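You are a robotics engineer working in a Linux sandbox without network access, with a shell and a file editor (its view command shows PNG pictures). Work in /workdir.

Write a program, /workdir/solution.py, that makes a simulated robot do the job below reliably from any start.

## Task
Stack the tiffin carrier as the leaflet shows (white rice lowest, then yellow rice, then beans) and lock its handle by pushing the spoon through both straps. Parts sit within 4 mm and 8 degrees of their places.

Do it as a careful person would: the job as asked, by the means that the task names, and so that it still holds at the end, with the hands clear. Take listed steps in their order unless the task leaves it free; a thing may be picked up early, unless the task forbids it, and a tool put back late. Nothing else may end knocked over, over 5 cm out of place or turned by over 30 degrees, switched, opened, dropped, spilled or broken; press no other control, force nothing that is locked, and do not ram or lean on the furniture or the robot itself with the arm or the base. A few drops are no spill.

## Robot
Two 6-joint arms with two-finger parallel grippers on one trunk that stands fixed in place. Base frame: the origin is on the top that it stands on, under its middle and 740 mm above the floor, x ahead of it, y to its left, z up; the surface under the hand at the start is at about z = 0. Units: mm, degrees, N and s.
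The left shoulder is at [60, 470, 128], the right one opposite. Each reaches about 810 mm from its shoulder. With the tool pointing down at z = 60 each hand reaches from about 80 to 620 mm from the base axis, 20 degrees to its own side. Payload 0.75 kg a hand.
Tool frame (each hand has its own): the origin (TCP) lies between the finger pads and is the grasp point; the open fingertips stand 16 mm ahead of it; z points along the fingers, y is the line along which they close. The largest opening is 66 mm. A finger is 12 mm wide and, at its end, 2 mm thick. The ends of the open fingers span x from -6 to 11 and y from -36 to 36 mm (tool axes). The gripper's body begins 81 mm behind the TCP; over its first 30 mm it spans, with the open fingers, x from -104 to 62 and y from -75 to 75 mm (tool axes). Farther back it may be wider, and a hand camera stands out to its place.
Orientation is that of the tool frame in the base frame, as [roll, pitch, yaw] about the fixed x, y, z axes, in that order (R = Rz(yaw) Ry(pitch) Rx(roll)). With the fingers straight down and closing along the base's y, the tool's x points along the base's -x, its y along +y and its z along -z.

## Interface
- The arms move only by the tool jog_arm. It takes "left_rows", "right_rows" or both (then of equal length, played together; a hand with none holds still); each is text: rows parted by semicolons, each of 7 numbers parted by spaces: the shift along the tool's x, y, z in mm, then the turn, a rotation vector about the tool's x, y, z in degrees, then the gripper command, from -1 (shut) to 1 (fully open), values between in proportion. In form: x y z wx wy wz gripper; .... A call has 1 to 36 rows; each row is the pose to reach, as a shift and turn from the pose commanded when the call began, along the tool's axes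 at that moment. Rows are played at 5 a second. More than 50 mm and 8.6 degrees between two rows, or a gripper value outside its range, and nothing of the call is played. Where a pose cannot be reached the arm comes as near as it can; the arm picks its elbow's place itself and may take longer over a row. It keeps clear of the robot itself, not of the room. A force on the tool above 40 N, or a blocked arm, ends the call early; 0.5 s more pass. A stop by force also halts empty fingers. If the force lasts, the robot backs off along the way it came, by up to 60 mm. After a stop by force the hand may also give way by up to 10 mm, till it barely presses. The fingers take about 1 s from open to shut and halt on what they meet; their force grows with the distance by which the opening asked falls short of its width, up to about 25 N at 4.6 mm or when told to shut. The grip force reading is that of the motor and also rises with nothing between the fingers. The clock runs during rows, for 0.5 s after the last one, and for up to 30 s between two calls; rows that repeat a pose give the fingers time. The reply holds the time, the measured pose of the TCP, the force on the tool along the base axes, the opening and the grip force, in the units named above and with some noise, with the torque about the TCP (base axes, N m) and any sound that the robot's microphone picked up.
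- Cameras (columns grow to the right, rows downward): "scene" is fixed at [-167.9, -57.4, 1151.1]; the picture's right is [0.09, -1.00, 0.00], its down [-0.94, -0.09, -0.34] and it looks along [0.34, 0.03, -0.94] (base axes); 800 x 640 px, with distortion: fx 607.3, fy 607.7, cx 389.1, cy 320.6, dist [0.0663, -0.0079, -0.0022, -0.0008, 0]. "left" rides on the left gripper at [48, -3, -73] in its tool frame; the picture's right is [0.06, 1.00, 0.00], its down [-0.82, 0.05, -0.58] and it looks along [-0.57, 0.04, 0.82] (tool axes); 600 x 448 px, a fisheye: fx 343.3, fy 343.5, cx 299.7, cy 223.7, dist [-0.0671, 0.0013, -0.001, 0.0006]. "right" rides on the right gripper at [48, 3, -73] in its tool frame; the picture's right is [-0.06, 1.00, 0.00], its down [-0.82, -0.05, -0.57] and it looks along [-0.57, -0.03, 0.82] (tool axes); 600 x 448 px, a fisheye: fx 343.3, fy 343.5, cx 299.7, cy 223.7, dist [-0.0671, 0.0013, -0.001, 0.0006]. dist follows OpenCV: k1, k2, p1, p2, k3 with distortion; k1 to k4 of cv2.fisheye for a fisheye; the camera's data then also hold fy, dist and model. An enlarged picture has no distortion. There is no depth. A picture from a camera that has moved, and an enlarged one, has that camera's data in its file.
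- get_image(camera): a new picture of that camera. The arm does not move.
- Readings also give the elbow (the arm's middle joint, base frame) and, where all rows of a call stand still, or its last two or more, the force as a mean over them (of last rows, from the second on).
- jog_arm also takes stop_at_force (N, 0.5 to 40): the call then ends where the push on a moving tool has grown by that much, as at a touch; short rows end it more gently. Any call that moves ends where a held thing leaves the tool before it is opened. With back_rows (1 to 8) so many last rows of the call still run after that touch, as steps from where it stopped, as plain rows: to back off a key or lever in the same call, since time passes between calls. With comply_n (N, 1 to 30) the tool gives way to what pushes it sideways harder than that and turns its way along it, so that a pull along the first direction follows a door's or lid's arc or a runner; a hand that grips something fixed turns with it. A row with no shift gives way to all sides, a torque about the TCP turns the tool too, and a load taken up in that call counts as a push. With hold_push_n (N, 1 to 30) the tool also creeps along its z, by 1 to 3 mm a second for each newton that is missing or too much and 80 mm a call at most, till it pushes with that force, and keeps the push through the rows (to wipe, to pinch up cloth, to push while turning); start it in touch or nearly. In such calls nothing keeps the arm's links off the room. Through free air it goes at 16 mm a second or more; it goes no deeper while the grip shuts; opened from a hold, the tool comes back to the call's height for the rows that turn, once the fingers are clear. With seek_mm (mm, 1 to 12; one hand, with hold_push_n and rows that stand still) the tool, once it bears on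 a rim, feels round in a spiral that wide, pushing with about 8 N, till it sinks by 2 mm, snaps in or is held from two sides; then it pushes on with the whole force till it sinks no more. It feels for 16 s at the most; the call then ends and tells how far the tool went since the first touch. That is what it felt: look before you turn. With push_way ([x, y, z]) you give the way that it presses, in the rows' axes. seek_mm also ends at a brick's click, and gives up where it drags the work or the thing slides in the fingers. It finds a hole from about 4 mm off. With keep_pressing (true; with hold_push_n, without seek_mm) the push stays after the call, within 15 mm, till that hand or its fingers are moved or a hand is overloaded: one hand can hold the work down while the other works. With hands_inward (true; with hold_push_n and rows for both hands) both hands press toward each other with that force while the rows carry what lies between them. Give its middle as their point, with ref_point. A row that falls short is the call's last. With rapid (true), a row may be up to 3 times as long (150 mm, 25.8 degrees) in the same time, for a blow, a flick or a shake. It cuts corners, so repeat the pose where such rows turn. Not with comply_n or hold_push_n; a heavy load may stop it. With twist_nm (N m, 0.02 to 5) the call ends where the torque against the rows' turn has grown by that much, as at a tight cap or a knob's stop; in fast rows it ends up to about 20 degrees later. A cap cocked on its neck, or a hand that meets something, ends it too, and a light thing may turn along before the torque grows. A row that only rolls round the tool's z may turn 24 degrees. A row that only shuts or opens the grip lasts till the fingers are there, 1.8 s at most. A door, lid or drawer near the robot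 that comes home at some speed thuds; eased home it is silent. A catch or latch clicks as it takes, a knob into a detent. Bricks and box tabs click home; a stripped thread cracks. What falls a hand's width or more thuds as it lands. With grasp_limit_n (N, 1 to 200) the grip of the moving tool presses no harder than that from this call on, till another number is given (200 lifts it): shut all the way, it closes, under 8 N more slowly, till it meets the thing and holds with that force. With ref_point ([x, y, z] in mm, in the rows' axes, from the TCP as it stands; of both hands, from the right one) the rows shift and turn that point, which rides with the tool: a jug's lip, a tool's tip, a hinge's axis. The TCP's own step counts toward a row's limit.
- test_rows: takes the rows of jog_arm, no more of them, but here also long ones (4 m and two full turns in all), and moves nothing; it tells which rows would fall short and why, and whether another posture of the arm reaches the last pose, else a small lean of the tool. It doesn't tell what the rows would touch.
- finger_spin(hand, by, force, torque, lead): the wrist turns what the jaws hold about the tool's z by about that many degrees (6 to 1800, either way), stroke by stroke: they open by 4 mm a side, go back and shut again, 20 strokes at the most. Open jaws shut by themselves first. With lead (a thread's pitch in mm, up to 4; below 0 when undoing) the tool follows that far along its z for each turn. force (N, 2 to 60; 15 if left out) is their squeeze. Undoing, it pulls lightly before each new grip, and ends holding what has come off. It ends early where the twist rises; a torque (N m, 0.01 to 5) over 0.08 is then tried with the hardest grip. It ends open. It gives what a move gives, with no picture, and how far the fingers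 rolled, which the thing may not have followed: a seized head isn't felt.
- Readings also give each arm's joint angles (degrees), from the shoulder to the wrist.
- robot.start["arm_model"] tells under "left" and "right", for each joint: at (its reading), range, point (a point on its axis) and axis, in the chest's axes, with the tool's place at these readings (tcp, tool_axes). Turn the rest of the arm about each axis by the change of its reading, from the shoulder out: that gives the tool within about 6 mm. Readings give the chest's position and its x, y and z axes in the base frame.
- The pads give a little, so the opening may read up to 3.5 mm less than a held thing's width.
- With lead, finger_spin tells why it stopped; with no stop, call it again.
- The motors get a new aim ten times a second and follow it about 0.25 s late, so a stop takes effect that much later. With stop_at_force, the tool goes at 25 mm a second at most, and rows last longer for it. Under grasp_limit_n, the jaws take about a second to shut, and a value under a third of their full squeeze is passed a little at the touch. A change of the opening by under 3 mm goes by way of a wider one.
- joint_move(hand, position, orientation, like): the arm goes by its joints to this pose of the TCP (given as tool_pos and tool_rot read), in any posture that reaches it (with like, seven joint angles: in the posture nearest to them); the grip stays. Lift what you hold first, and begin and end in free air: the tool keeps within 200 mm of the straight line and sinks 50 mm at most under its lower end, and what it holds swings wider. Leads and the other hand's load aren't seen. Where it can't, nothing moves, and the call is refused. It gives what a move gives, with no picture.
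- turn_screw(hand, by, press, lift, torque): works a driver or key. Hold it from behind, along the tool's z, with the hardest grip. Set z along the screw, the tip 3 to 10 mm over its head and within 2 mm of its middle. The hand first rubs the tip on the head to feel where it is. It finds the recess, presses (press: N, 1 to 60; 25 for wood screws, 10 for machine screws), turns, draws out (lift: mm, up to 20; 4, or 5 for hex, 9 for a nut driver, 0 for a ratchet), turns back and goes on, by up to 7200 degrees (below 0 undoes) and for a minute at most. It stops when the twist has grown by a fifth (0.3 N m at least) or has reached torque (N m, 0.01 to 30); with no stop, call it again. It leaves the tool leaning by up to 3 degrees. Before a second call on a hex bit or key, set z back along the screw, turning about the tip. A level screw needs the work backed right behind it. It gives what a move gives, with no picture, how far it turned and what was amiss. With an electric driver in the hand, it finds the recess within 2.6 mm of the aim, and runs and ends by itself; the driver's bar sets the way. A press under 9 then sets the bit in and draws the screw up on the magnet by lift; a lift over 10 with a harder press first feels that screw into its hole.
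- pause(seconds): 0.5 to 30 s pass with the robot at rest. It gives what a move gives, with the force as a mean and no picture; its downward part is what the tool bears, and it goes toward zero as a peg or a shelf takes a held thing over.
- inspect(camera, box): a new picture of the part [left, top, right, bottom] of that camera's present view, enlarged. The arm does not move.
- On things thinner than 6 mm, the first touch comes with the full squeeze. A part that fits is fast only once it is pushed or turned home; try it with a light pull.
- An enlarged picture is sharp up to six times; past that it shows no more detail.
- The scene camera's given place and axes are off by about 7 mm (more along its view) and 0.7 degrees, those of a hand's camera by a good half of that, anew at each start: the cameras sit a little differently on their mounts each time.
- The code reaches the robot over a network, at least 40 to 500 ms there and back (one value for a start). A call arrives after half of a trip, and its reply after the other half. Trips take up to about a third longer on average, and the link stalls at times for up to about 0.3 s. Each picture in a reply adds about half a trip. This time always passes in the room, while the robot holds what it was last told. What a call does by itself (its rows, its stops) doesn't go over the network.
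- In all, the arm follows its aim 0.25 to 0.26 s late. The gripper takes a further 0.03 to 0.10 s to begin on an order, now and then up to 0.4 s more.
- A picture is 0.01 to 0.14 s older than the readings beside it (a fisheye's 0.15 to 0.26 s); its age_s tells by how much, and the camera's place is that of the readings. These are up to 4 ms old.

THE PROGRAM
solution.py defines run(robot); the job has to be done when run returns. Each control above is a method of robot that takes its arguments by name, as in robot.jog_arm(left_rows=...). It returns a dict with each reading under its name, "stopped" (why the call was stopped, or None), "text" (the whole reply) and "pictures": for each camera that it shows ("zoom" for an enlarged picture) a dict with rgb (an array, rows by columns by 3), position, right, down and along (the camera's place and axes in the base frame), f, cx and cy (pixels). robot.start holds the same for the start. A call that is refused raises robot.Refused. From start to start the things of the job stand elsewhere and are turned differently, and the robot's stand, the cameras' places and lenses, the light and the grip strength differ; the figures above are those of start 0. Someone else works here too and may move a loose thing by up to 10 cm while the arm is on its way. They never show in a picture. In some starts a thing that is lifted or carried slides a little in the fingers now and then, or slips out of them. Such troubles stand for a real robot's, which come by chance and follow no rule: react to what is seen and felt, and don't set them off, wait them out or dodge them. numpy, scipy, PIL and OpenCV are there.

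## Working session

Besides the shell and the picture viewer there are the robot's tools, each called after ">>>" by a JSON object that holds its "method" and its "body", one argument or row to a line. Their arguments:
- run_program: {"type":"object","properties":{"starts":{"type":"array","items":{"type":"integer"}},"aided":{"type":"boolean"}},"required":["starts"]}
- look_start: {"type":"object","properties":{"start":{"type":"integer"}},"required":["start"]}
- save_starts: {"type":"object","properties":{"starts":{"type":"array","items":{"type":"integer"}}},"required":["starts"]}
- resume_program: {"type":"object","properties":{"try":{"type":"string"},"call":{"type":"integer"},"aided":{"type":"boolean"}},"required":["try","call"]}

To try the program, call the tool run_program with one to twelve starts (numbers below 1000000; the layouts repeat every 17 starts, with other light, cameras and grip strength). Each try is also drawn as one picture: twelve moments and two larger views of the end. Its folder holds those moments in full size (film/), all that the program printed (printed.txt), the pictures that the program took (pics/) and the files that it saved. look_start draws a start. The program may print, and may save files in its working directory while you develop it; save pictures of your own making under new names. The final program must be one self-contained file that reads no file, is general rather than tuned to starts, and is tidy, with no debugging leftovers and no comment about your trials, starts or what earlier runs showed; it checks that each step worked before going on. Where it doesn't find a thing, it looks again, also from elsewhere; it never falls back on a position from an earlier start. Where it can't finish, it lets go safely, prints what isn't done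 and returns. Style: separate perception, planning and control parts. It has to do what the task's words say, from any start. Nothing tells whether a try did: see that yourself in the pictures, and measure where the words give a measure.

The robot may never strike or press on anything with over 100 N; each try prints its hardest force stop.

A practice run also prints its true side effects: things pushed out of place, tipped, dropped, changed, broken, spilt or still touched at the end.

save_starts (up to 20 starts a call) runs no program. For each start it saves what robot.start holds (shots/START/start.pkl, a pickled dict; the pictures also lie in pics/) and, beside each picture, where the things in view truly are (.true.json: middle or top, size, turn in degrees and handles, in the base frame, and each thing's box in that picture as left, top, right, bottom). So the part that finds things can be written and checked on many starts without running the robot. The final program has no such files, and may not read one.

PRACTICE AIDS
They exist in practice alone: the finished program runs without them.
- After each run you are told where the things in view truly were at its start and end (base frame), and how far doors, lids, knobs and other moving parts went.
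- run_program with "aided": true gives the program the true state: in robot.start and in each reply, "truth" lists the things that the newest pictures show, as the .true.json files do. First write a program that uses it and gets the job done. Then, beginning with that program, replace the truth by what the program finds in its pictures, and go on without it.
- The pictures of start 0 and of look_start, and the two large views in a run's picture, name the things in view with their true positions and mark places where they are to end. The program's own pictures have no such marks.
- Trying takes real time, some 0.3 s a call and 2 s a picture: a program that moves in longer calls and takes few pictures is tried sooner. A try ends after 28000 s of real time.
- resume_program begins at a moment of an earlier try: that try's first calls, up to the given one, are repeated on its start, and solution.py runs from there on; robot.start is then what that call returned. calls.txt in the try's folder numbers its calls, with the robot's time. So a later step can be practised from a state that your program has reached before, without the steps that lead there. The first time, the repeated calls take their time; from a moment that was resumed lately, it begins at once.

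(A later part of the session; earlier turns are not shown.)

```bash
cd /workdir; cat src/60_plan.py src/75_bench.py
```

```text
# ----------------------------------------------------------------------------
# Planning: grips, viewpoints and routes
# ----------------------------------------------------------------------------

APPROACH = 75.0       # from where a hand looks at a part to where it grips it
BACK_OFF = 24.0       # from a part that is let go to where the fingers are clear
LIFT = 35.0
FREE_GAP = 28.0       # kept from everything on a route
CRUISE = 68.0         # kept over the table on a route, since loose things may have been moved
WORK_LIMIT = 690.0    # the table's far side
RIGHTED = shift(0, -17, 0) @ handle_tipped(25)    # let go like this, the handle sinks onto its plate


def toppled(T):
    return tilt_of(T) > 90


def room_for(bodies, obstacles):
    """Clearance of the bodies from the obstacles, the table and the far side."""
    least = clearance(bodies, obstacles)
    for shape, T in bodies[1:]:
        skin = apply(T, shape.skin)
        least = min(least, skin[:, 2].min(), WORK_LIMIT + FREE_GAP - skin[:, 0].max())
    return least


def reach_cost(hand, tools):
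    margin = min(joint_margin(joints(hand, T)) for T in tools)
    return np.inf if margin < -5 else 2 * max(1 - margin / 22, 0) ** 2 + max(-margin, 0)


def room_cost(hand, tools, part, obstacles):
    """The cost of passing the tool poses with open fingers, and the first of them also with shut ones."""
    least = FAR
    for T, opening in [(T, part.opening) for T in tools] + [(tools[0], part.widths[0])]:
        least = min(least, room_for(arm_bodies(hand, joints(hand, T), opening), obstacles))
        if least < 2:
            return np.inf
    return 4 * max(1 - (least - 6) / 18, 0) ** 2 + max(6 - least, 0)


class Site:
    """A place where a part is taken or left, in one of its allowed turns.

    `way` lists the part's poses on its way in; the last is where it stands.
    `rest` is the shape that it lies on there, which the fingers may come near.
    """

    def __init__(self, way, back, rest=None):
        self.way, self.back, self.rest, self.pose = way, back, rest, way[-1]

    def cost(self, grip):
        return 0.0

    def last_tool(self, grip):
        return self.pose @ grip

    def tools(self, grip):
        last = self.last_tool(grip)
        return [last] + [T @ grip for T in self.way[-2::-1]] + [last @ shift(0, 0, -self.back)]


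class SpoonSite(Site):
    """The spoon may start out rolled, which eases the arm's reach, and comes level as it goes home."""

    def __init__(self, frame, roll):
        home = frame @ shift(SPOON_HOME, 0, SPOON.seat + 2)
        start = np.array([SPOON_WAIT - SPOON_TIP - SPOON_HOME, 0, 0, roll, 0, 0])
        super().__init__([home @ from_step(start * share) for share in np.linspace(1, 0, 6)], BACK_OFF)
        self.roll = roll

    def cost(self, grip):
        """The hand's camera sees the tip and the holes only from the bowl's side of the fingers."""
        return (self.roll / 22) ** 2 + 15 * (grip[0, 0] < 0)

    def last_tool(self, grip):
        return self.pose @ shift(0 if by_bowl(grip) else SPOON_REST, 0, 0) @ grip


def table_sites(part, T):
    rest = BLOCK if part is SPOON and T[2, 3] > 22 else None
    return [Site([shift(0, 0, LIFT) @ T @ turn(Z, a), T @ turn(Z, a)], APPROACH, rest) for a in part.turns]


def carrier_sites(part, frame):
    if part is SPOON:
        return [SpoonSite(frame @ turn(Z, a), roll) for a in (0, 180) for roll in range(-16, 17, 8)]
    heights = np.linspace(STRAP_TOP + 18, part.seat, int((STRAP_TOP - part.seat) / 30) + 2)
    return [Site([frame @ turn(Z, a) @ shift(0, 0, z) for z in heights], BACK_OFF) for a in part.turns]


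class Transfer:
    """One hand takes a part at one site with a grip and leaves it at another.

    A wide turn of the wrist on the way is awkward when the fingers lean.
    """

    def __init__(self, hand, grip, source, target, cost):
        self.hand, self.grip, self.source, self.target = hand, grip, source, target
        swing = (joints(hand, source.pose @ grip) - joints(hand, target.pose @ grip))[5]
        self.cost = cost + (swing / 200 * (180 - tilt_of(grip)) / 30) ** 2


def alike(A, B):
    return norm(to_step(inverse(A) @ B)) < 20


class GripPlanner:
    """Finds the hand and grip for moving a part, shunning transfers that have failed."""

    def __init__(self, part, obstacles, failed=()):
        self.part, self.obstacles = part, obstacles
        self.grips = {hand: [(cost + sum(1.5 for t in failed if t.hand == hand and alike(t.grip, grip)), grip)
                             for cost, grip in part.grips] for hand in HANDS}

    def _above_table(self, T):
        """Each hand's grips that keep the fingertips out of the table with the part at T."""
        return {hand: [(cost, grip) for cost, grip in grips if apply(T @ grip, FINGERTIP)[2] > -2]
                for hand, grips in self.grips.items()}

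    def _reachable(self, hand, grips, sites):
        """For each grip, the (cost, site) within the arm's reach."""
        found = [[(site.cost(grip) + reach_cost(hand, site.tools(grip)), site) for site in sites] for _, grip in grips]
        return [[option for option in options if option[0] < np.inf] for options in found]

    def _best_site(self, hand, grip, options):
        best = (np.inf, None)
        for cost, site in sorted(options, key=lambda o: o[0]):
            if cost < best[0]:
                cost += room_cost(hand, site.tools(grip), self.part, [o for o in self.obstacles if o[0] is not site.rest])
                best = min(best, (cost, site), key=lambda o: o[0])
        return best

    def _ranked(self, hand, grips, site_lists, count):
        """The cheapest few (cost, grip, sites) that serve one site of each list."""
        reachable = zip(grips, *(self._reachable(hand, grips, sites) for sites in site_lists))
        hopes = [(cost + sum(min(o[0] for o in options) for options in ends), cost, grip, ends)
                 for (cost, grip), *ends in reachable if all(ends)]
        found = []
        for hope, cost, grip, ends in sorted(hopes, key=lambda h: h[0]):
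            if len(found) >= count and hope >= found[count - 1][0]:
                break
            sites = []
            for options in ends[::-1]:
                if cost < np.inf:
                    extra, site = self._best_site(hand, grip, options)
                    cost, sites = cost + extra, [site] + sites
            if cost < np.inf:
                found = sorted(found + [(cost, grip, sites)], key=lambda f: f[0])
        return found[:count]

    def site(self, hand, grip, sites):
        """The site that suits a given grip best."""
        for _, _, (site,) in self._ranked(hand, [(0, grip)], [sites], 1):
            return site
        raise Trouble(f"the {hand} hand cannot put the {self.part.name} down as it holds it")

    def direct(self, sources, targets):
        """The best single transfer, or None."""
        found = [Transfer(hand, grip, *sites, cost) for hand, grips in self._above_table(sources[0].pose).items()
                 for cost, grip, sites in self._ranked(hand, grips, [sources, targets], 4)]
        return min(found, key=lambda t: t.cost, default=None)

    def next_transfer(self, sources, targets):
        """The transfer to make now, and whether it ends at a target rather than on the table."""
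        direct = self.direct(sources, targets)
        if direct is None or direct.cost > 4.5:
            relay = self.relay(sources, targets)
            if relay and (direct is None or relay.cost < direct.cost - 1.7):
                return relay, False
        if direct is None:
            raise Trouble(f"no grip takes the {self.part.name} to the carrier")
        return direct, True

    def _joined(self, ends, sites):
        """The best transfer between one of each hand's ranked (cost, grip, sites) and one of the sites, or None."""
        best = None
        for hand in HANDS:
            for cost, grip, (end,) in ends[hand]:
                if best is None or cost < best.cost:
                    extra, site = self._best_site(hand, grip, self._reachable(hand, [(0, grip)], sites)[0])
                    if site:
                        transfer = Transfer(hand, grip, end, site, cost + extra)
                        best = transfer if best is None or transfer.cost < best.cost else best
        return best

    def relay(self, sources, targets):
        """The best transfer to a free spot from which a second one reaches the target, with the cost of both."""
        first, second = ({hand: self._ranked(hand, grips, [sites], 8) for hand, grips in self._above_table(T).items()}
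                         for T, sites in ((sources[0].pose, sources), (self.part.rest, targets)))
        period = 360 // len(self.part.turns)
        spots = []
        for x, y, yaw in itertools.product(range(120, 521, 50), range(-400, 401, 50), range(0, period, 30)):
            T = standing(x, y, yaw) @ self.part.rest
            landings = sites = table_sites(self.part, T)
            if toppled(sources[0].pose):
                landings = [tipped for site in sites for tipped in table_sites(self.part, site.pose @ RIGHTED)]
            hope = sum(min([cost + reach_cost(hand, [site.pose @ grip]) for hand in HANDS
                            for cost, grip, _ in ends[hand][:3] for site in near[::len(near) // 8 + 1]], default=np.inf)
                       for ends, near in ((first, landings), (second, sites)))
            if hope < np.inf and clearance([(self.part.shape, T)], self.obstacles) > 35:
                spots.append((hope + norm(T[:3, 3] - targets[0].pose[:3, 3]) / 1000, landings, sites))
        found = []
        for _, landings, sites in sorted(spots, key=lambda s: s[0])[:25]:
            onward = self._joined(second, sites)
            there = onward and self._joined(first, landings)
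            if there:
                there.cost += onward.cost
                found.append(there)
        return min(found, key=lambda t: t.cost, default=None)


def looking(eye, target, aim):
    """Tool pose whose camera at `eye` has the target `aim` degrees off the fingers."""
    sight = np.asarray(target, float) - eye
    lean = 90 - np.degrees(np.arcsin(-sight[2] / norm(sight))) - aim
    return pose(grasp(eye, heading(sight), lean)[:3, :3], eye) @ shift(-48, 0, 73)


def viewpoints(hand, target, distances, elevations):
    """Reachable (cost, tool pose, way to the eye) round a target."""
    for distance, elevation, bearing, aim in itertools.product(distances, elevations, range(0, 360, 12), (16, 40)):
        way = (turn(Z, bearing) @ turn(Y, -elevation))[:3, 0]
        T = looking(target + distance * way, target, aim)
        cost = reach_cost(hand, [T])
        if cost < np.inf:
            yield cost + distance / 150, T, way


def hidden_share(camera, lens, points, bodies):
    hidden = ~lens.shows(lens.project(apply(inverse(camera), points)), 15)
    for shape, T in bodies:
        back = inverse(T)
        hidden |= shape.hides(apply(back, camera[:3, 3]), apply(back, points), 3.0)
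    return hidden.mean()


def best_viewpoint(hand, mount, lens, options, points, blockers, obstacles):
    """The cheapest of the (cost, tool pose) that sees the points and keeps clear of the obstacles."""
    best = (np.inf, None)
    for cost, T in sorted(options, key=lambda o: o[0]):
        if cost >= best[0]:
            break
        cost += 8 * hidden_share(T @ mount, lens, points, blockers + [(finger_shape(66), T)])
        if cost < best[0] and room_for(arm_bodies(hand, joints(hand, T), 66), obstacles) > FREE_GAP + 8:
            best = (cost, T)
    if best[1] is None:
        raise Trouble(f"the {hand} hand finds no place to look from")
    return best[1]


def levelled(T):
    """The pose with its z turned upright by the shortest way."""
    axis = np.cross(T[:3, 2], Z)
    return pose(turn(unit(axis), tilt_of(T))[:3, :3] @ T[:3, :3], T[:3, 3])


class RoutePlanner:
    """Finds a free way for one arm. What it holds, as (shape, pose in the tool), stays level."""

    def __init__(self, hand, opening, obstacles, held=None):
        self.hand, self.opening, self.obstacles, self.held = hand, opening, obstacles, held

    def between(self, a, b, share):
        """Joint angles so far along the leg from a to b."""
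        q = a + (b - a) * share
        if self.held is None:
            return q
        load = self.held[1]

        def tilt(q):
            T = tool_pose(self.hand, q) @ load
            return to_step(inverse(levelled(T)) @ T)

        T = levelled(tool_pose(self.hand, q) @ load) @ from_step(tilt(a) * (1 - share) + tilt(b) * share)
        return joints(self.hand, T @ inverse(load))

    def _room(self, q):
        """The tool's place, the arm's clearance and the height of its lowest point."""
        bodies = arm_bodies(self.hand, q, self.opening)
        if self.held:
            bodies.append((self.held[0], bodies[0][1] @ self.held[1]))
        return (bodies[0][1][:3, 3], room_for(bodies, self.obstacles),
                min(apply(T, shape.skin)[:, 2].min() for shape, T in bodies))

    def _clear(self, q, ends, gap):
        """Whether a posture keeps the gap and the height, or less of them only near the route's ends."""
        place, room, height = self._room(q)
        return (room >= min([gap] + [least - 3 + norm(place - end) / 6 for end, least, _ in ends])
                and height >= min([CRUISE] + [lowest - 6 + norm((place - end)[:2]) / 2 for end, _, lowest in ends]))

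    def _free(self, a, b, ends, gap):
        count = int(np.abs((b - a) * JOINT_LEVERS).max() / 22) + 2
        samples = np.array([self.between(a, b, t) for t in np.linspace(0, 1, count + 1)])
        return (min(map(joint_margin, samples)) > min(joint_margin(a), joint_margin(b), 0) - 4
                and np.abs(np.diff(samples, axis=0)).max() < 30
                and all(self._clear(samples[i], ends, gap) for i in np.argsort(np.arange(count + 1) % 4)))

    def _exits(self, q):
        """Stops on the way out of a posture: higher up, nearer to the shoulder and aside."""
        T = tool_pose(self.hand, q)
        inward = (SHOULDERS[self.hand] + HAND_LENGTH * T[:3, 2] - T[:3, 3]) * [1, 1, 0]
        for height, radius, swing in itertools.product((T[2, 3], T[2, 3] + 50, 220, 290, 350), (700, 430, 330, 240),
                                                       (0, -15, 15)):
            step = max(height - T[2, 3], 0) * Z + max(norm(inward) - radius, 0) * unit(inward)
            yield joints(self.hand, shift(*step) @ T) + (swing, 0, 0, 0, 0, 0)

    def _scattered(self, start, goal, count):
        """Stops at random round the route's ends."""
        for q in np.random.default_rng(0).uniform(np.minimum(start, goal) - 30, np.maximum(start, goal) + 30, (count, 6)):
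            if self.held:
                q = joints(self.hand, levelled(tool_pose(self.hand, q) @ self.held[1]) @ inverse(self.held[1]))
            yield q

    def route(self, start, goal):
        """Joint angles of the stops on a short free way from start to goal."""
        ends = [self._room(start), self._room(goal)]
        if self._free(start, goal, ends, FREE_GAP):
            return [goal]
        for gap, count, power in ((FREE_GAP, 0, 1), (FREE_GAP * 0.7, 400, 2)):
            stops = np.unique([*self._exits(start), *self._exits(goal), *self._scattered(start, goal, count)], axis=0)
            stops = np.array([start, goal] + [q for q in stops if joint_margin(q) > 0 and self._clear(q, ends, gap)])
            lengths = np.linalg.norm((stops[:, None] - stops) * JOINT_LEVERS, axis=2) ** power + 200 ** power
            free = functools.lru_cache(None)(lambda i, j: self._free(stops[i], stops[j], ends, gap))
            for _ in range(60 + count):
                onward, way = dijkstra(lengths, indices=1, return_predecessors=True)[1], [0]
                while onward[way[-1]] >= 0:
                    way.append(onward[way[-1]])
                blocked = next((leg for leg in zip(way, way[1:]) if not free(*leg)), None)
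                if blocked is None:
                    break
                lengths[blocked] = lengths[blocked[::-1]] = np.inf
            if way[-1] == 1 and blocked is None:
                return stops[way[1:]]
        raise NoWay(f"the {self.hand} arm finds no free way")
# ----------------------------------------------------------------------------
# Control: getting about and looking round
# ----------------------------------------------------------------------------

SURVEY_ROUNDS = [(230, 290, -15, (0, 25, 50, 75, 100)), (300, 300, 0, (-15, 12, 37, 62, 87)),
                 (170, 280, -25, (110, 85, 60, 35, 10, -15))]


def hovering(hand, bearing, radius=230.0, height=290.0, lean=0.0):
    """Tool pose at a bearing from the shoulder, counted toward the other arm."""
    yaw = bearing if hand == "right" else -bearing
    return grasp(SHOULDERS[hand] * [1, 1, 0] + apply(turn(Z, yaw), (radius, 0, height)), yaw, lean)


class Bench:
    """The two arms and their eyes."""

    def __init__(self, robot):
        self.room = Room(robot.start)
        self.eyes = Eyes(robot, self.room)
        self.finder = Finder(self.room, self.eyes)
        self.arms = {hand: Arm(robot, self.room, hand) for hand in HANDS}

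    def free_hands(self):
        return [hand for hand in HANDS if not self.arms[hand].load]

    def go(self, hand, T, opening=66, short=0.0, insist=True):
        """Bring a hand to a pose, or `short` of it. If need be, the other arm makes way."""
        arm = self.arms[hand]
        if not arm.load:
            arm.jaws = opening / 33 - 1
        try:
            arm.travel(T, self.room.things(but=[arm.load]) + self.room.arm(other(hand)), short)
        except NoWay:
            if not (insist and self.park(other(hand), insist=False)):
                raise
            self.go(hand, T, opening, short, insist=False)

    def park(self, hand, insist=True):
        """Send a free hand home, and tell whether it had to move."""
        home = hovering(hand, 0)
        away = hand in self.free_hands() and norm(self.room.tool(hand)[:3, 3] - home[:3, 3]) > 40
        if away:
            self.go(hand, home, insist=insist)
        return away

    def look_from(self, hand, options, points, blockers=(), obstacles=()):
        """Bring a hand to the best of some (cost, tool pose) for seeing the points."""
        room = self.room
        obstacles = [*obstacles, *room.things(), *room.arm(other(hand))]
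        blockers = [*blockers, *room.arm(other(hand))]
        for _ in range(4):
            T = best_viewpoint(hand, room.mount[hand], self.eyes.lens[hand], options, points, blockers, obstacles)
            with contextlib.suppress(NoWay):
                return self.go(hand, T)
            options = [option for option in options if norm(option[1][:3, 3] - T[:3, 3]) > 120]
        raise NoWay(f"the {hand} hand finds no way to a place to look from")

    def survey(self, wanted):
        """Look over the whole table, from one round of places after another, till all are found."""
        for radius, height, lean, bearings in SURVEY_ROUNDS:
            for hand in self.free_hands():
                for bearing in bearings:
                    if not wanted:
                        return
                    with contextlib.suppress(Trouble):
                        self.park(other(hand))
                        self.go(hand, hovering(hand, bearing, radius, height, lean))
                        self.finder.scan(hand, wanted)
            if "leaflet" in wanted and self.finder.place_leaflet():
                wanted.remove("leaflet")
        if wanted - {"leaflet"}:
            raise Lost("not found: " + ", ".join(sorted(wanted)))

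    def search(self, name):
        """Find a thing afresh: first round where it was, then everywhere."""
        wanted, place = {name}, self.room.pose(name)[:3, 3] * [1, 1, 0]
        for hand in sorted(self.free_hands(), key=lambda hand: norm(self.room.tool(hand)[:3, 3] - place)):
            if wanted:
                with contextlib.suppress(Trouble):
                    self.park(other(hand))
                    options = [(cost - 3 * way[2], T) for cost, T, way in viewpoints(hand, place, (400, 470), (45, 60, 75, 85))
                               if T[2, 3] > STRAP_TOP + 70]
                    self.look_from(hand, options, place + np.r_[ring(150, 0), ring(70, 50)])
                    self.finder.scan(hand, wanted)
        self.survey(wanted)
```

```bash
cd /workdir; cat src/50_find.py src/70_arm.py
```

```text
# ----------------------------------------------------------------------------
# Perception: finding things
# ----------------------------------------------------------------------------

TABLE, YELLOW, GREEN, WOOD, PLAIN, DARK, UNKNOWN = range(7)
CELL = 5.0
GRID = np.stack(np.meshgrid(np.arange(-100, 800, CELL), np.arange(-720, 721, CELL), indexing="ij"), -1)
ON_TABLE = variance(40, 40, 0.3, 0.15, 0.15, 30)
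ON_BLOCK = shift(0, 0, 26)
LOOP_TURNS = range(0, 180, 12)


class View:
    """A wide picture sorted into colours, which are judged against the table's."""

    def __init__(self, eyes, hand):
        rgb = eyes.wide(hand).rgb
        self.hand, self.lens, self.q = hand, eyes.lens[hand], eyes.room.q[hand]
        r, g, b = np.log(cv2.GaussianBlur(rgb, (0, 0), 1.2).astype(np.float32) + 12).transpose(2, 0, 1)
        blue, green, light = b - r, g - (r + b) / 2, (r + g + b) / 3
        table = blue > min(0.15, np.percentile(blue, 90))
        blue, light = blue - np.median(blue[table]), light - np.median(light[table])
        food, warm = green > 0.15, green + blue / 2 < -0.16
        self.colours = np.select([food & warm, food, blue < -0.77, blue > -0.22, light > -0.65],
                                 [YELLOW, GREEN, WOOD, TABLE, PLAIN], DARK).astype(np.uint8)

    def at(self, points):
        """The colours seen at points in the camera's frame."""
        pixels = self.lens.project(points)
        column, row = np.moveaxis(np.clip(pixels + 0.5, 0, self.lens.size - 1).astype(int), -1, 0)
        in_view = self.lens.shows(pixels) & (np.linalg.norm(points, axis=-1) < 800)
        return np.where(in_view, self.colours[row, column], UNKNOWN)

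    def layer(self, room, z):
        """The colours seen over the cells of the grid at a height."""
        camera = tool_pose(self.hand, self.q + room.offset[self.hand]) @ room.mount[self.hand]
        return self.at(apply(inverse(camera), np.dstack([GRID, np.full(GRID.shape[:2], z)])))


class Marks:
    """Groups of points on and round a standing thing, with the colour that each should show.

    `rest` is the thing's pose over the spot that it stands on, and `spread` how
    unsure that spot is. `yaws` are the turns in which the colours are tried, and
    `turns` those that only its edges tell. What is dark may be a finger that
    hides the thing, unless the thing is dark itself.
    """

    def __init__(self, name, groups, yaws=(0,), turns=(0,), rest=np.eye(4), spread=ON_TABLE):
        self.name, self.groups, self.yaws, self.turns, self.rest, self.spread = name, groups, yaws, turns, rest, spread
        self.middle = groups[0][0].mean(0)
        self.blind = UNKNOWN if np.isin(DARK, groups[0][1]) else DARK

    def on_carrier(self, height):
        """The frame, as it looks with this thing uppermost in it."""
        groups = [(points + height * Z, colour) for points, colour in self.groups]
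        return Marks("frame", groups, self.yaws, LOOP_TURNS if len(self.yaws) == 1 else (0,))

    def matches(self, room, views, least):
        """The (score, spot) of the places that show these colours. Table in one view is table."""
        pad, (rows, columns) = 60, GRID.shape[:2]
        tallies = {}
        for points, colour in self.groups:
            for z in set(points[:, 2]):
                layer = np.min([view.layer(room, z) for view in views], 0)
                tally = np.array([np.isin(layer, colour), layer < self.blind], np.int16)
                tallies[z, colour] = np.pad(tally, ((0, 0), (pad, pad), (pad, pad)))
        scores = np.ones((len(self.yaws), rows, columns), np.float32)
        for score, yaw in zip(scores, self.yaws):
            for points, colour in self.groups:
                cells = (apply(turn(Z, yaw), points)[:, :2] / CELL).round().astype(int) + pad
                hits, known = sum(tallies[z, colour][:, i:i + rows, j:j + columns]
                                  for (i, j), z in zip(cells, points[:, 2]))
                score *= hits / np.maximum(known, 0.8 * len(points))
            score[:] = cv2.GaussianBlur(score, (0, 0), 0.6)
        best = scores.max(0)
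        peaks = np.argwhere((best > least) & (best == cv2.dilate(best, np.ones((25, 25)))))
        return [(best[i, j], standing(*GRID[i, j], self.yaws[scores[:, i, j].argmax()])) for i, j in peaks]


def disc_marks(name, colour, inner, outer, z, turns=LOOP_TURNS):
    inside = np.r_[ring(inner, z, 16), ring(inner / 2, z, 8)]
    return Marks(name, [(inside, colour), (ring(outer, z, 24), TABLE)], turns=turns)


def spoon_marks(rest, beside, ground=TABLE, spread=ON_TABLE):
    z = round(rest[2, 3])
    stem = box_corners(np.arange(-85, 60, 12), (0,), (z,))
    bowl = ring(1, 0, 8) * (12, 7, 0) + (SPOON_BOWL, 0, z)
    around = np.r_[box_corners((-90, -78), (-12, 12), (z,)), box_corners((80, 95), (-23, 23), (z,)),
                   box_corners((-110, 110), (0,), (z,))]
    groups = [(np.r_[stem, bowl], PLAIN), (around, ground), beside]
    return Marks("spoon", groups, range(0, 360, 4), rest=rest, spread=spread)


MARKS = [
    disc_marks("frame", PLAIN, 49, 66, 3),
    disc_marks("white rice", PLAIN, 44, 61, 58),
    disc_marks("yellow rice", YELLOW, 32, 64, 48),
    disc_marks("beans", GREEN, 32, 64, 40),
    disc_marks("lid", PLAIN, 45, 61, 6, turns=(0,)),
    Marks("handle", [(box_corners(np.linspace(-60, 60, 9), (-11, 0, 11), (3,)), PLAIN),
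                     (np.r_[box_corners(np.linspace(-66, 66, 7), (-25, 25), (3,)),
                            box_corners((-75, 75), (-12, 0, 12), (3,))], TABLE)], range(0, 180, 6)),
    spoon_marks(ON_BLOCK, (box_corners(np.linspace(-30, 45, 6), (-17, 17), (14,)), WOOD)),
    spoon_marks(SPOON.rest, (box_corners(np.linspace(-60, 45, 8), (-14, 14), (5,)), TABLE)),
]
FALLEN_MARKS = [
    Marks("handle", [(box_corners(np.linspace(-28, 28, 7), (0,), (8,)), (PLAIN, DARK)),
                     *((box_corners((-24, -8, 8, 24), (y,), (8,)), TABLE) for y in (-16, 16)),
                     *((box_corners((x,), (-10, 0, 10), (8,)), TABLE) for x in (-58, 58))],
          range(0, 180, 6), (0, 180), shift(0, 49.7, 0) @ handle_tipped(101)),
    spoon_marks(shift(0, 0, 16), (box_corners(np.linspace(-60, 45, 8), (-15, 15), (16,)), (TABLE, WOOD)), (TABLE, WOOD),
                variance(40, 40, 8, 5, 8, 30)),
]
LEAFLET_MARKS = Marks("leaflet", [(box_corners(np.linspace(-202, 202, 9), (-89, -40), (0,)), PLAIN),
                                  (box_corners(np.linspace(-200, 200, 11), (-106,), (0,)), TABLE),
                                  (box_corners((-221, 221), (-90, -75, -60), (0,)), TABLE)], range(-120, -59, 2))


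class Finder:
    """Spots things by their colours in a wide picture and makes sure of them by their edges."""

    LIKELY, SURE, SAME_SIGHT = 0.68, 0.55, 0.11
    SPOTTED = np.diag([1 / 6 ** 2, 1 / 6 ** 2, 0, 0, 0, 1 / 5 ** 2])

    def __init__(self, room, eyes):
        self.room, self.eyes = room, eyes
        self.views = []

    def _marks(self, names):
        stacked = [marks.on_carrier(self.room.poses[marks.name][2, 3]) for marks in MARKS[:-2]
                   if marks.name in self.room.stack()]
        return [marks for marks in (stacked[-1:] or MARKS[:1]) + MARKS[1:] if marks.name in names]

    def _sight(self, hand, marks, spot):
        return unit(apply(inverse(self.room.camera(hand)) @ spot, marks.middle))

    def scan(self, hand, wanted):
        """Look for the wanted things in a hand's present view, and strike out those that are found."""
        room, view = self.room, View(self.eyes, hand)
        if "leaflet" in wanted:
            self.views.append(view)
        self._spot(view, wanted, self._marks(wanted))
        self._spot(view, wanted, [marks for marks in FALLEN_MARKS if marks.name in room.poses])
        self._take_bearing(hand, set(room.poses) - set(room.holder) - wanted - {"block", "leaflet"})

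    def _spot(self, view, wanted, catalogue):
        room, hand, tried = self.room, view.hand, []
        while wanted and len(tried) < 8:
            known = self._marks(set(room.poses) - set(room.holder) - wanted)
            taken = tried + [self._sight(hand, marks, room.pose(marks.name) @ inverse(marks.rest)) for marks in known]
            spotted = [(score, self._sight(hand, marks, spot), marks, spot) for marks in catalogue if marks.name in wanted
                       for score, spot in marks.matches(room, [view], self.LIKELY)]
            spotted = [s for s in spotted if all(norm(s[1] - sight) > self.SAME_SIGHT for sight in taken)]
            if not spotted:
                break
            _, aim, best, _ = max(spotted, key=lambda s: s[0])
            tried.append(aim)
            guesses = [(marks.name, spot @ turn(Z, a) @ marks.rest) for _, sight, marks, spot in spotted
                       for a in marks.turns if norm(sight - aim) < self.SAME_SIGHT]
            wanted.discard(self.identify(hand, guesses, level(best.rest, best.spread), level(best.rest, self.SPOTTED)))

    def _take_bearing(self, hand, names):
        """Look again at the known thing in plain view whose place is least sure, which trues the arm."""
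        room, doubts = self.room, {}
        for name in sorted(names):
            middle = apply(inverse(room.camera(hand)), room.pose(name)[:3, 3])
            if norm(middle) < 560 and abs(unit(middle)[0]) < (0.2 if middle[1] > -0.2 * middle[2] else 0.45) \
                    and abs(unit(middle)[1]) < 0.45:
                doubts[name] = np.trace(room.spread(hand, name)[:3, :3])
        if doubts and max(doubts.values()) > 5 ** 2:
            name = max(doubts, key=doubts.get)
            self.eyes.look(hand, [name], margin=40, jolts={name: MOVED})

    def identify(self, hand, guesses, spread, sighted=0):
        """Tell by the edges which of the (name, pose) is there, if any, and enter it in the room.

        `sighted` is what is known beyond the spread about its pose in this very view, as an inverse covariance.
        """
        picture = self.eyes.zoom(hand, np.concatenate([apply(T, SHAPES[name].skin) for name, T in guesses]), 12)
        best = (self.SURE, None)
        for name, T in guesses if picture else []:
            trial = copy.deepcopy(self.room)
            trial.put(name, T, spread)
            fit = trial.fit(hand, name, picture, np.linalg.inv(np.linalg.inv(trial.spread(hand, name)) + sighted))
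            if fit.quality > best[0] and fit.count > 0.3 * len(SHAPES[name].points):
                best = (fit.quality, name, T, fit)
        if best[1]:
            _, name, T, fit = best
            self.room.put(name, T, spread)
            self.room.update(hand, name, fit)
            if name == "spoon" and np.isclose(T[2, 3], ON_BLOCK[2, 3]):
                self.room.put("block", self.room.pose(name) @ inverse(ON_BLOCK) @ shift(7, 0, 0), 0)
        return best[1]

    def beans_show(self, hand):
        """Whether a hand's camera sees green in the beans' tier."""
        room = self.room
        view = View(self.eyes, hand)
        points = apply(room.pose("beans"), np.r_[ring(30, 40), ring(15, 40)])
        return (view.at(apply(inverse(room.camera(hand)), points)) == GREEN).mean() > 0.25

    def place_leaflet(self):
        """Enter the leaflet, which is only in the way, where all views so far show it. Tell whether that is sure."""
        score, T = max(LEAFLET_MARKS.matches(self.room, self.views, 0.4), key=lambda match: match[0], default=(0, None))
        if score:
            self.room.put("leaflet", T, 0)
        return score > self.LIKELY
# ----------------------------------------------------------------------------
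# Control: moving an arm
# ----------------------------------------------------------------------------

class Arm:
    """Moves one arm to true poses, allowing for its sag, friction and reading errors."""

    SLACK = np.array([0.23, 0.5, 0.28, 0.14, 0.12, 0.22])    # how far a joint trails its command
    JITTER = np.array([0.1, 0.2, 0.15, 0.1, 0.1, 0.15])      # how unsure a small move of a joint is
    PRESS = 11.0                                             # more upward force than friction feigns

    def __init__(self, robot, room, hand):
        self.robot, self.room, self.hand = robot, room, hand
        self.jaws = 1.0
        self.sag, self.bare_sag, self.slack = np.zeros(6), np.zeros(6), np.zeros(6)
        self.hangs_free, self.presses = False, False
        self._resume(robot.start)

    def _resume(self, reply):
        """Make the commanded pose known again by commanding the present one."""
        hand = self.hand
        self.command = read_pose(reply, hand)
        with contextlib.suppress(self.robot.Refused):
            self.room.read_reply(self.robot.joint_move(
                hand=hand, position=reply[hand + "_tool_pos"], orientation=reply[hand + "_tool_rot"],
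                like=reply[hand + "_joint angles"]))

    @property
    def load(self):
        return next((name for name, hand in self.room.holder.items() if hand == self.hand), None)

    def _play(self, commands, **options):
        steps = (to_step(inverse(self.command) @ T) for T in commands)
        rows = ";".join(" ".join(f"{v:.3f}" for v in (*step, self.jaws)) for step in steps)
        try:
            reply = self.robot.jog_arm(**{self.hand + "_rows": rows}, **options)
        except self.robot.Refused as refusal:
            self.hangs_free = False
            raise Trouble(f"a move of the {self.hand} arm was refused: {refusal}") from refusal
        self.command = commands[-1]
        self.room.read_reply(reply)
        self.presses = reply[self.hand + "_wrist_force"][2] > self.PRESS
        halt = reply["stopped"] or ("out of reach" in reply["text"] and "out of reach")
        self.hangs_free &= not (self.presses or halt)
        if halt:
            self._resume(reply)
            raise Trouble(f"the {self.hand} arm was stopped: {halt}")

    def follow(self, path, touching=False, **options):
        """Go through true joint angles, one set a row."""
        room, hand = self.room, self.hand
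        if self.hangs_free:
            self.sag = joints(hand, self.command) - room.q[hand] - self.slack
            if not self.load:
                self.bare_sag = self.sag
        last, commands = room.joints(hand), []
        error = last - room.q[hand]
        for q in path:
            self.slack = np.clip(self.slack + 10 * (q - last), -self.SLACK, self.SLACK)
            commands.append(tool_pose(hand, q - error + self.sag + self.slack))
            last = q
        self.hangs_free = not touching
        self._play(commands + commands[-1:], **options)

    def unload(self):
        """From now on, do not make up for the weight of what is held."""
        self.sag, self.hangs_free = self.bare_sag, False

    def slide(self, goal, pace=8.0, touching=False, **options):
        """Go straight to a tool pose, by `pace` mm a row."""
        start = self.room.tool(self.hand)
        step = to_step(inverse(start) @ goal)
        count = min(int(max(norm(step[:3]), 4 * norm(step[3:])) / pace) + 1, 34)
        path = [joints(self.hand, start @ from_step(step * t)) for t in np.arange(1, count + 1) / count]
        if min(map(joint_margin, path)) < min(joint_margin(path[0]) - 2, -9):
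            raise Trouble(f"the {self.hand} arm does not reach")
        self.follow(path, touching, **options)

    def ease(self):
        """Stop pressing on what is below the hand."""
        if self.presses:
            self.slide(shift(0, 0, 0.5) @ self.room.tool(self.hand), touching=True)

    def lift(self, height, pace):
        """Go straight up by so much, or as far as the arm gets."""
        tool = self.room.tool(self.hand)
        least = min(joint_margin(self.room.joints(self.hand)), 0) - 4
        for up in np.arange(height, 0, -5):
            if joint_margin(joints(self.hand, shift(0, 0, up) @ tool)) > least:
                return self.slide(shift(0, 0, up) @ tool, pace)

    def nudge(self, point, step, tolerance):
        """Shift a frame that rides with the tool by a small step, with the joints that do it most surely."""
        q = self.room.joints(self.hand)
        rates = carry_step(inverse(point)) @ joint_steps(self.hand, q) / tolerance[:, None]
        wanted, unsure = step / tolerance, np.square(rates * self.JITTER).sum(0)
        options = []
        for used in itertools.product((0, 1), repeat=6):
            change = np.linalg.solve((rates * used).T @ (rates * used) + 0.02 * np.eye(6), (rates * used).T @ wanted)
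            options.append((norm(rates @ change - wanted) ** 2 + unsure @ used, change))
        change = min(options[1:], key=lambda option: option[0])[1]
        count = int(np.abs(change * JOINT_LEVERS).max() / 8) + 2
        self.follow([q + change * t for t in np.arange(1, count + 1) / count])

    def travel(self, goal, obstacles, short=0.0):
        """Go toward a tool pose by a free route, till what is held is within `short` of its end, as seen from above."""
        room, hand = self.room, self.hand
        load = room.poses[self.load] if self.load else np.eye(4)
        planner = RoutePlanner(hand, room.opening[hand], obstacles, self.load and (SHAPES[self.load], load))
        for stop in planner.route(room.joints(hand), joints(hand, goal)):
            leg = functools.partial(planner.between, room.joints(hand), stop)
            shares = list(itertools.takewhile(
                lambda share: norm(((tool_pose(hand, leg(share)) - goal) @ load)[:2, 3]) >= short, np.linspace(0, 1, 41)))
            if len(shares) > 1:
                self._glide(leg, shares, pace=26 if self.load else 38)
            if len(shares) < 41:
                break

    def _glide(self, leg, shares, pace):
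        """Go along a leg, which gives the joint angles for each share of it, with soft starts and stops."""
        tools = [tool_pose(self.hand, leg(share)) for share in shares]
        steps = np.array([to_step(inverse(a) @ b) for a, b in zip(tools, tools[1:])])
        effort = np.r_[0, np.cumsum(np.maximum(np.linalg.norm(steps[:, :3], axis=1),
                                               5.5 * np.linalg.norm(steps[:, 3:], axis=1)))]
        pieces = int(effort[-1] / (17 * pace)) + 1
        count = int(1.57 * effort[-1] / pieces / pace) + 2
        eased = (1 - np.cos(np.pi * np.arange(1, count + 1) / count)) / 2
        for piece in range(pieces):
            self.follow([leg(share) for share in np.interp((piece + eased) / pieces * effort[-1], effort, shares)])

    def set_jaws(self, opening):
        """Open to a width, or shut for a width of 0, and return the width reached."""
        self.jaws, self.hangs_free = opening / 33 - 1, False
        self._play([self.command] * 4)
        return self.room.opening[self.hand]
```

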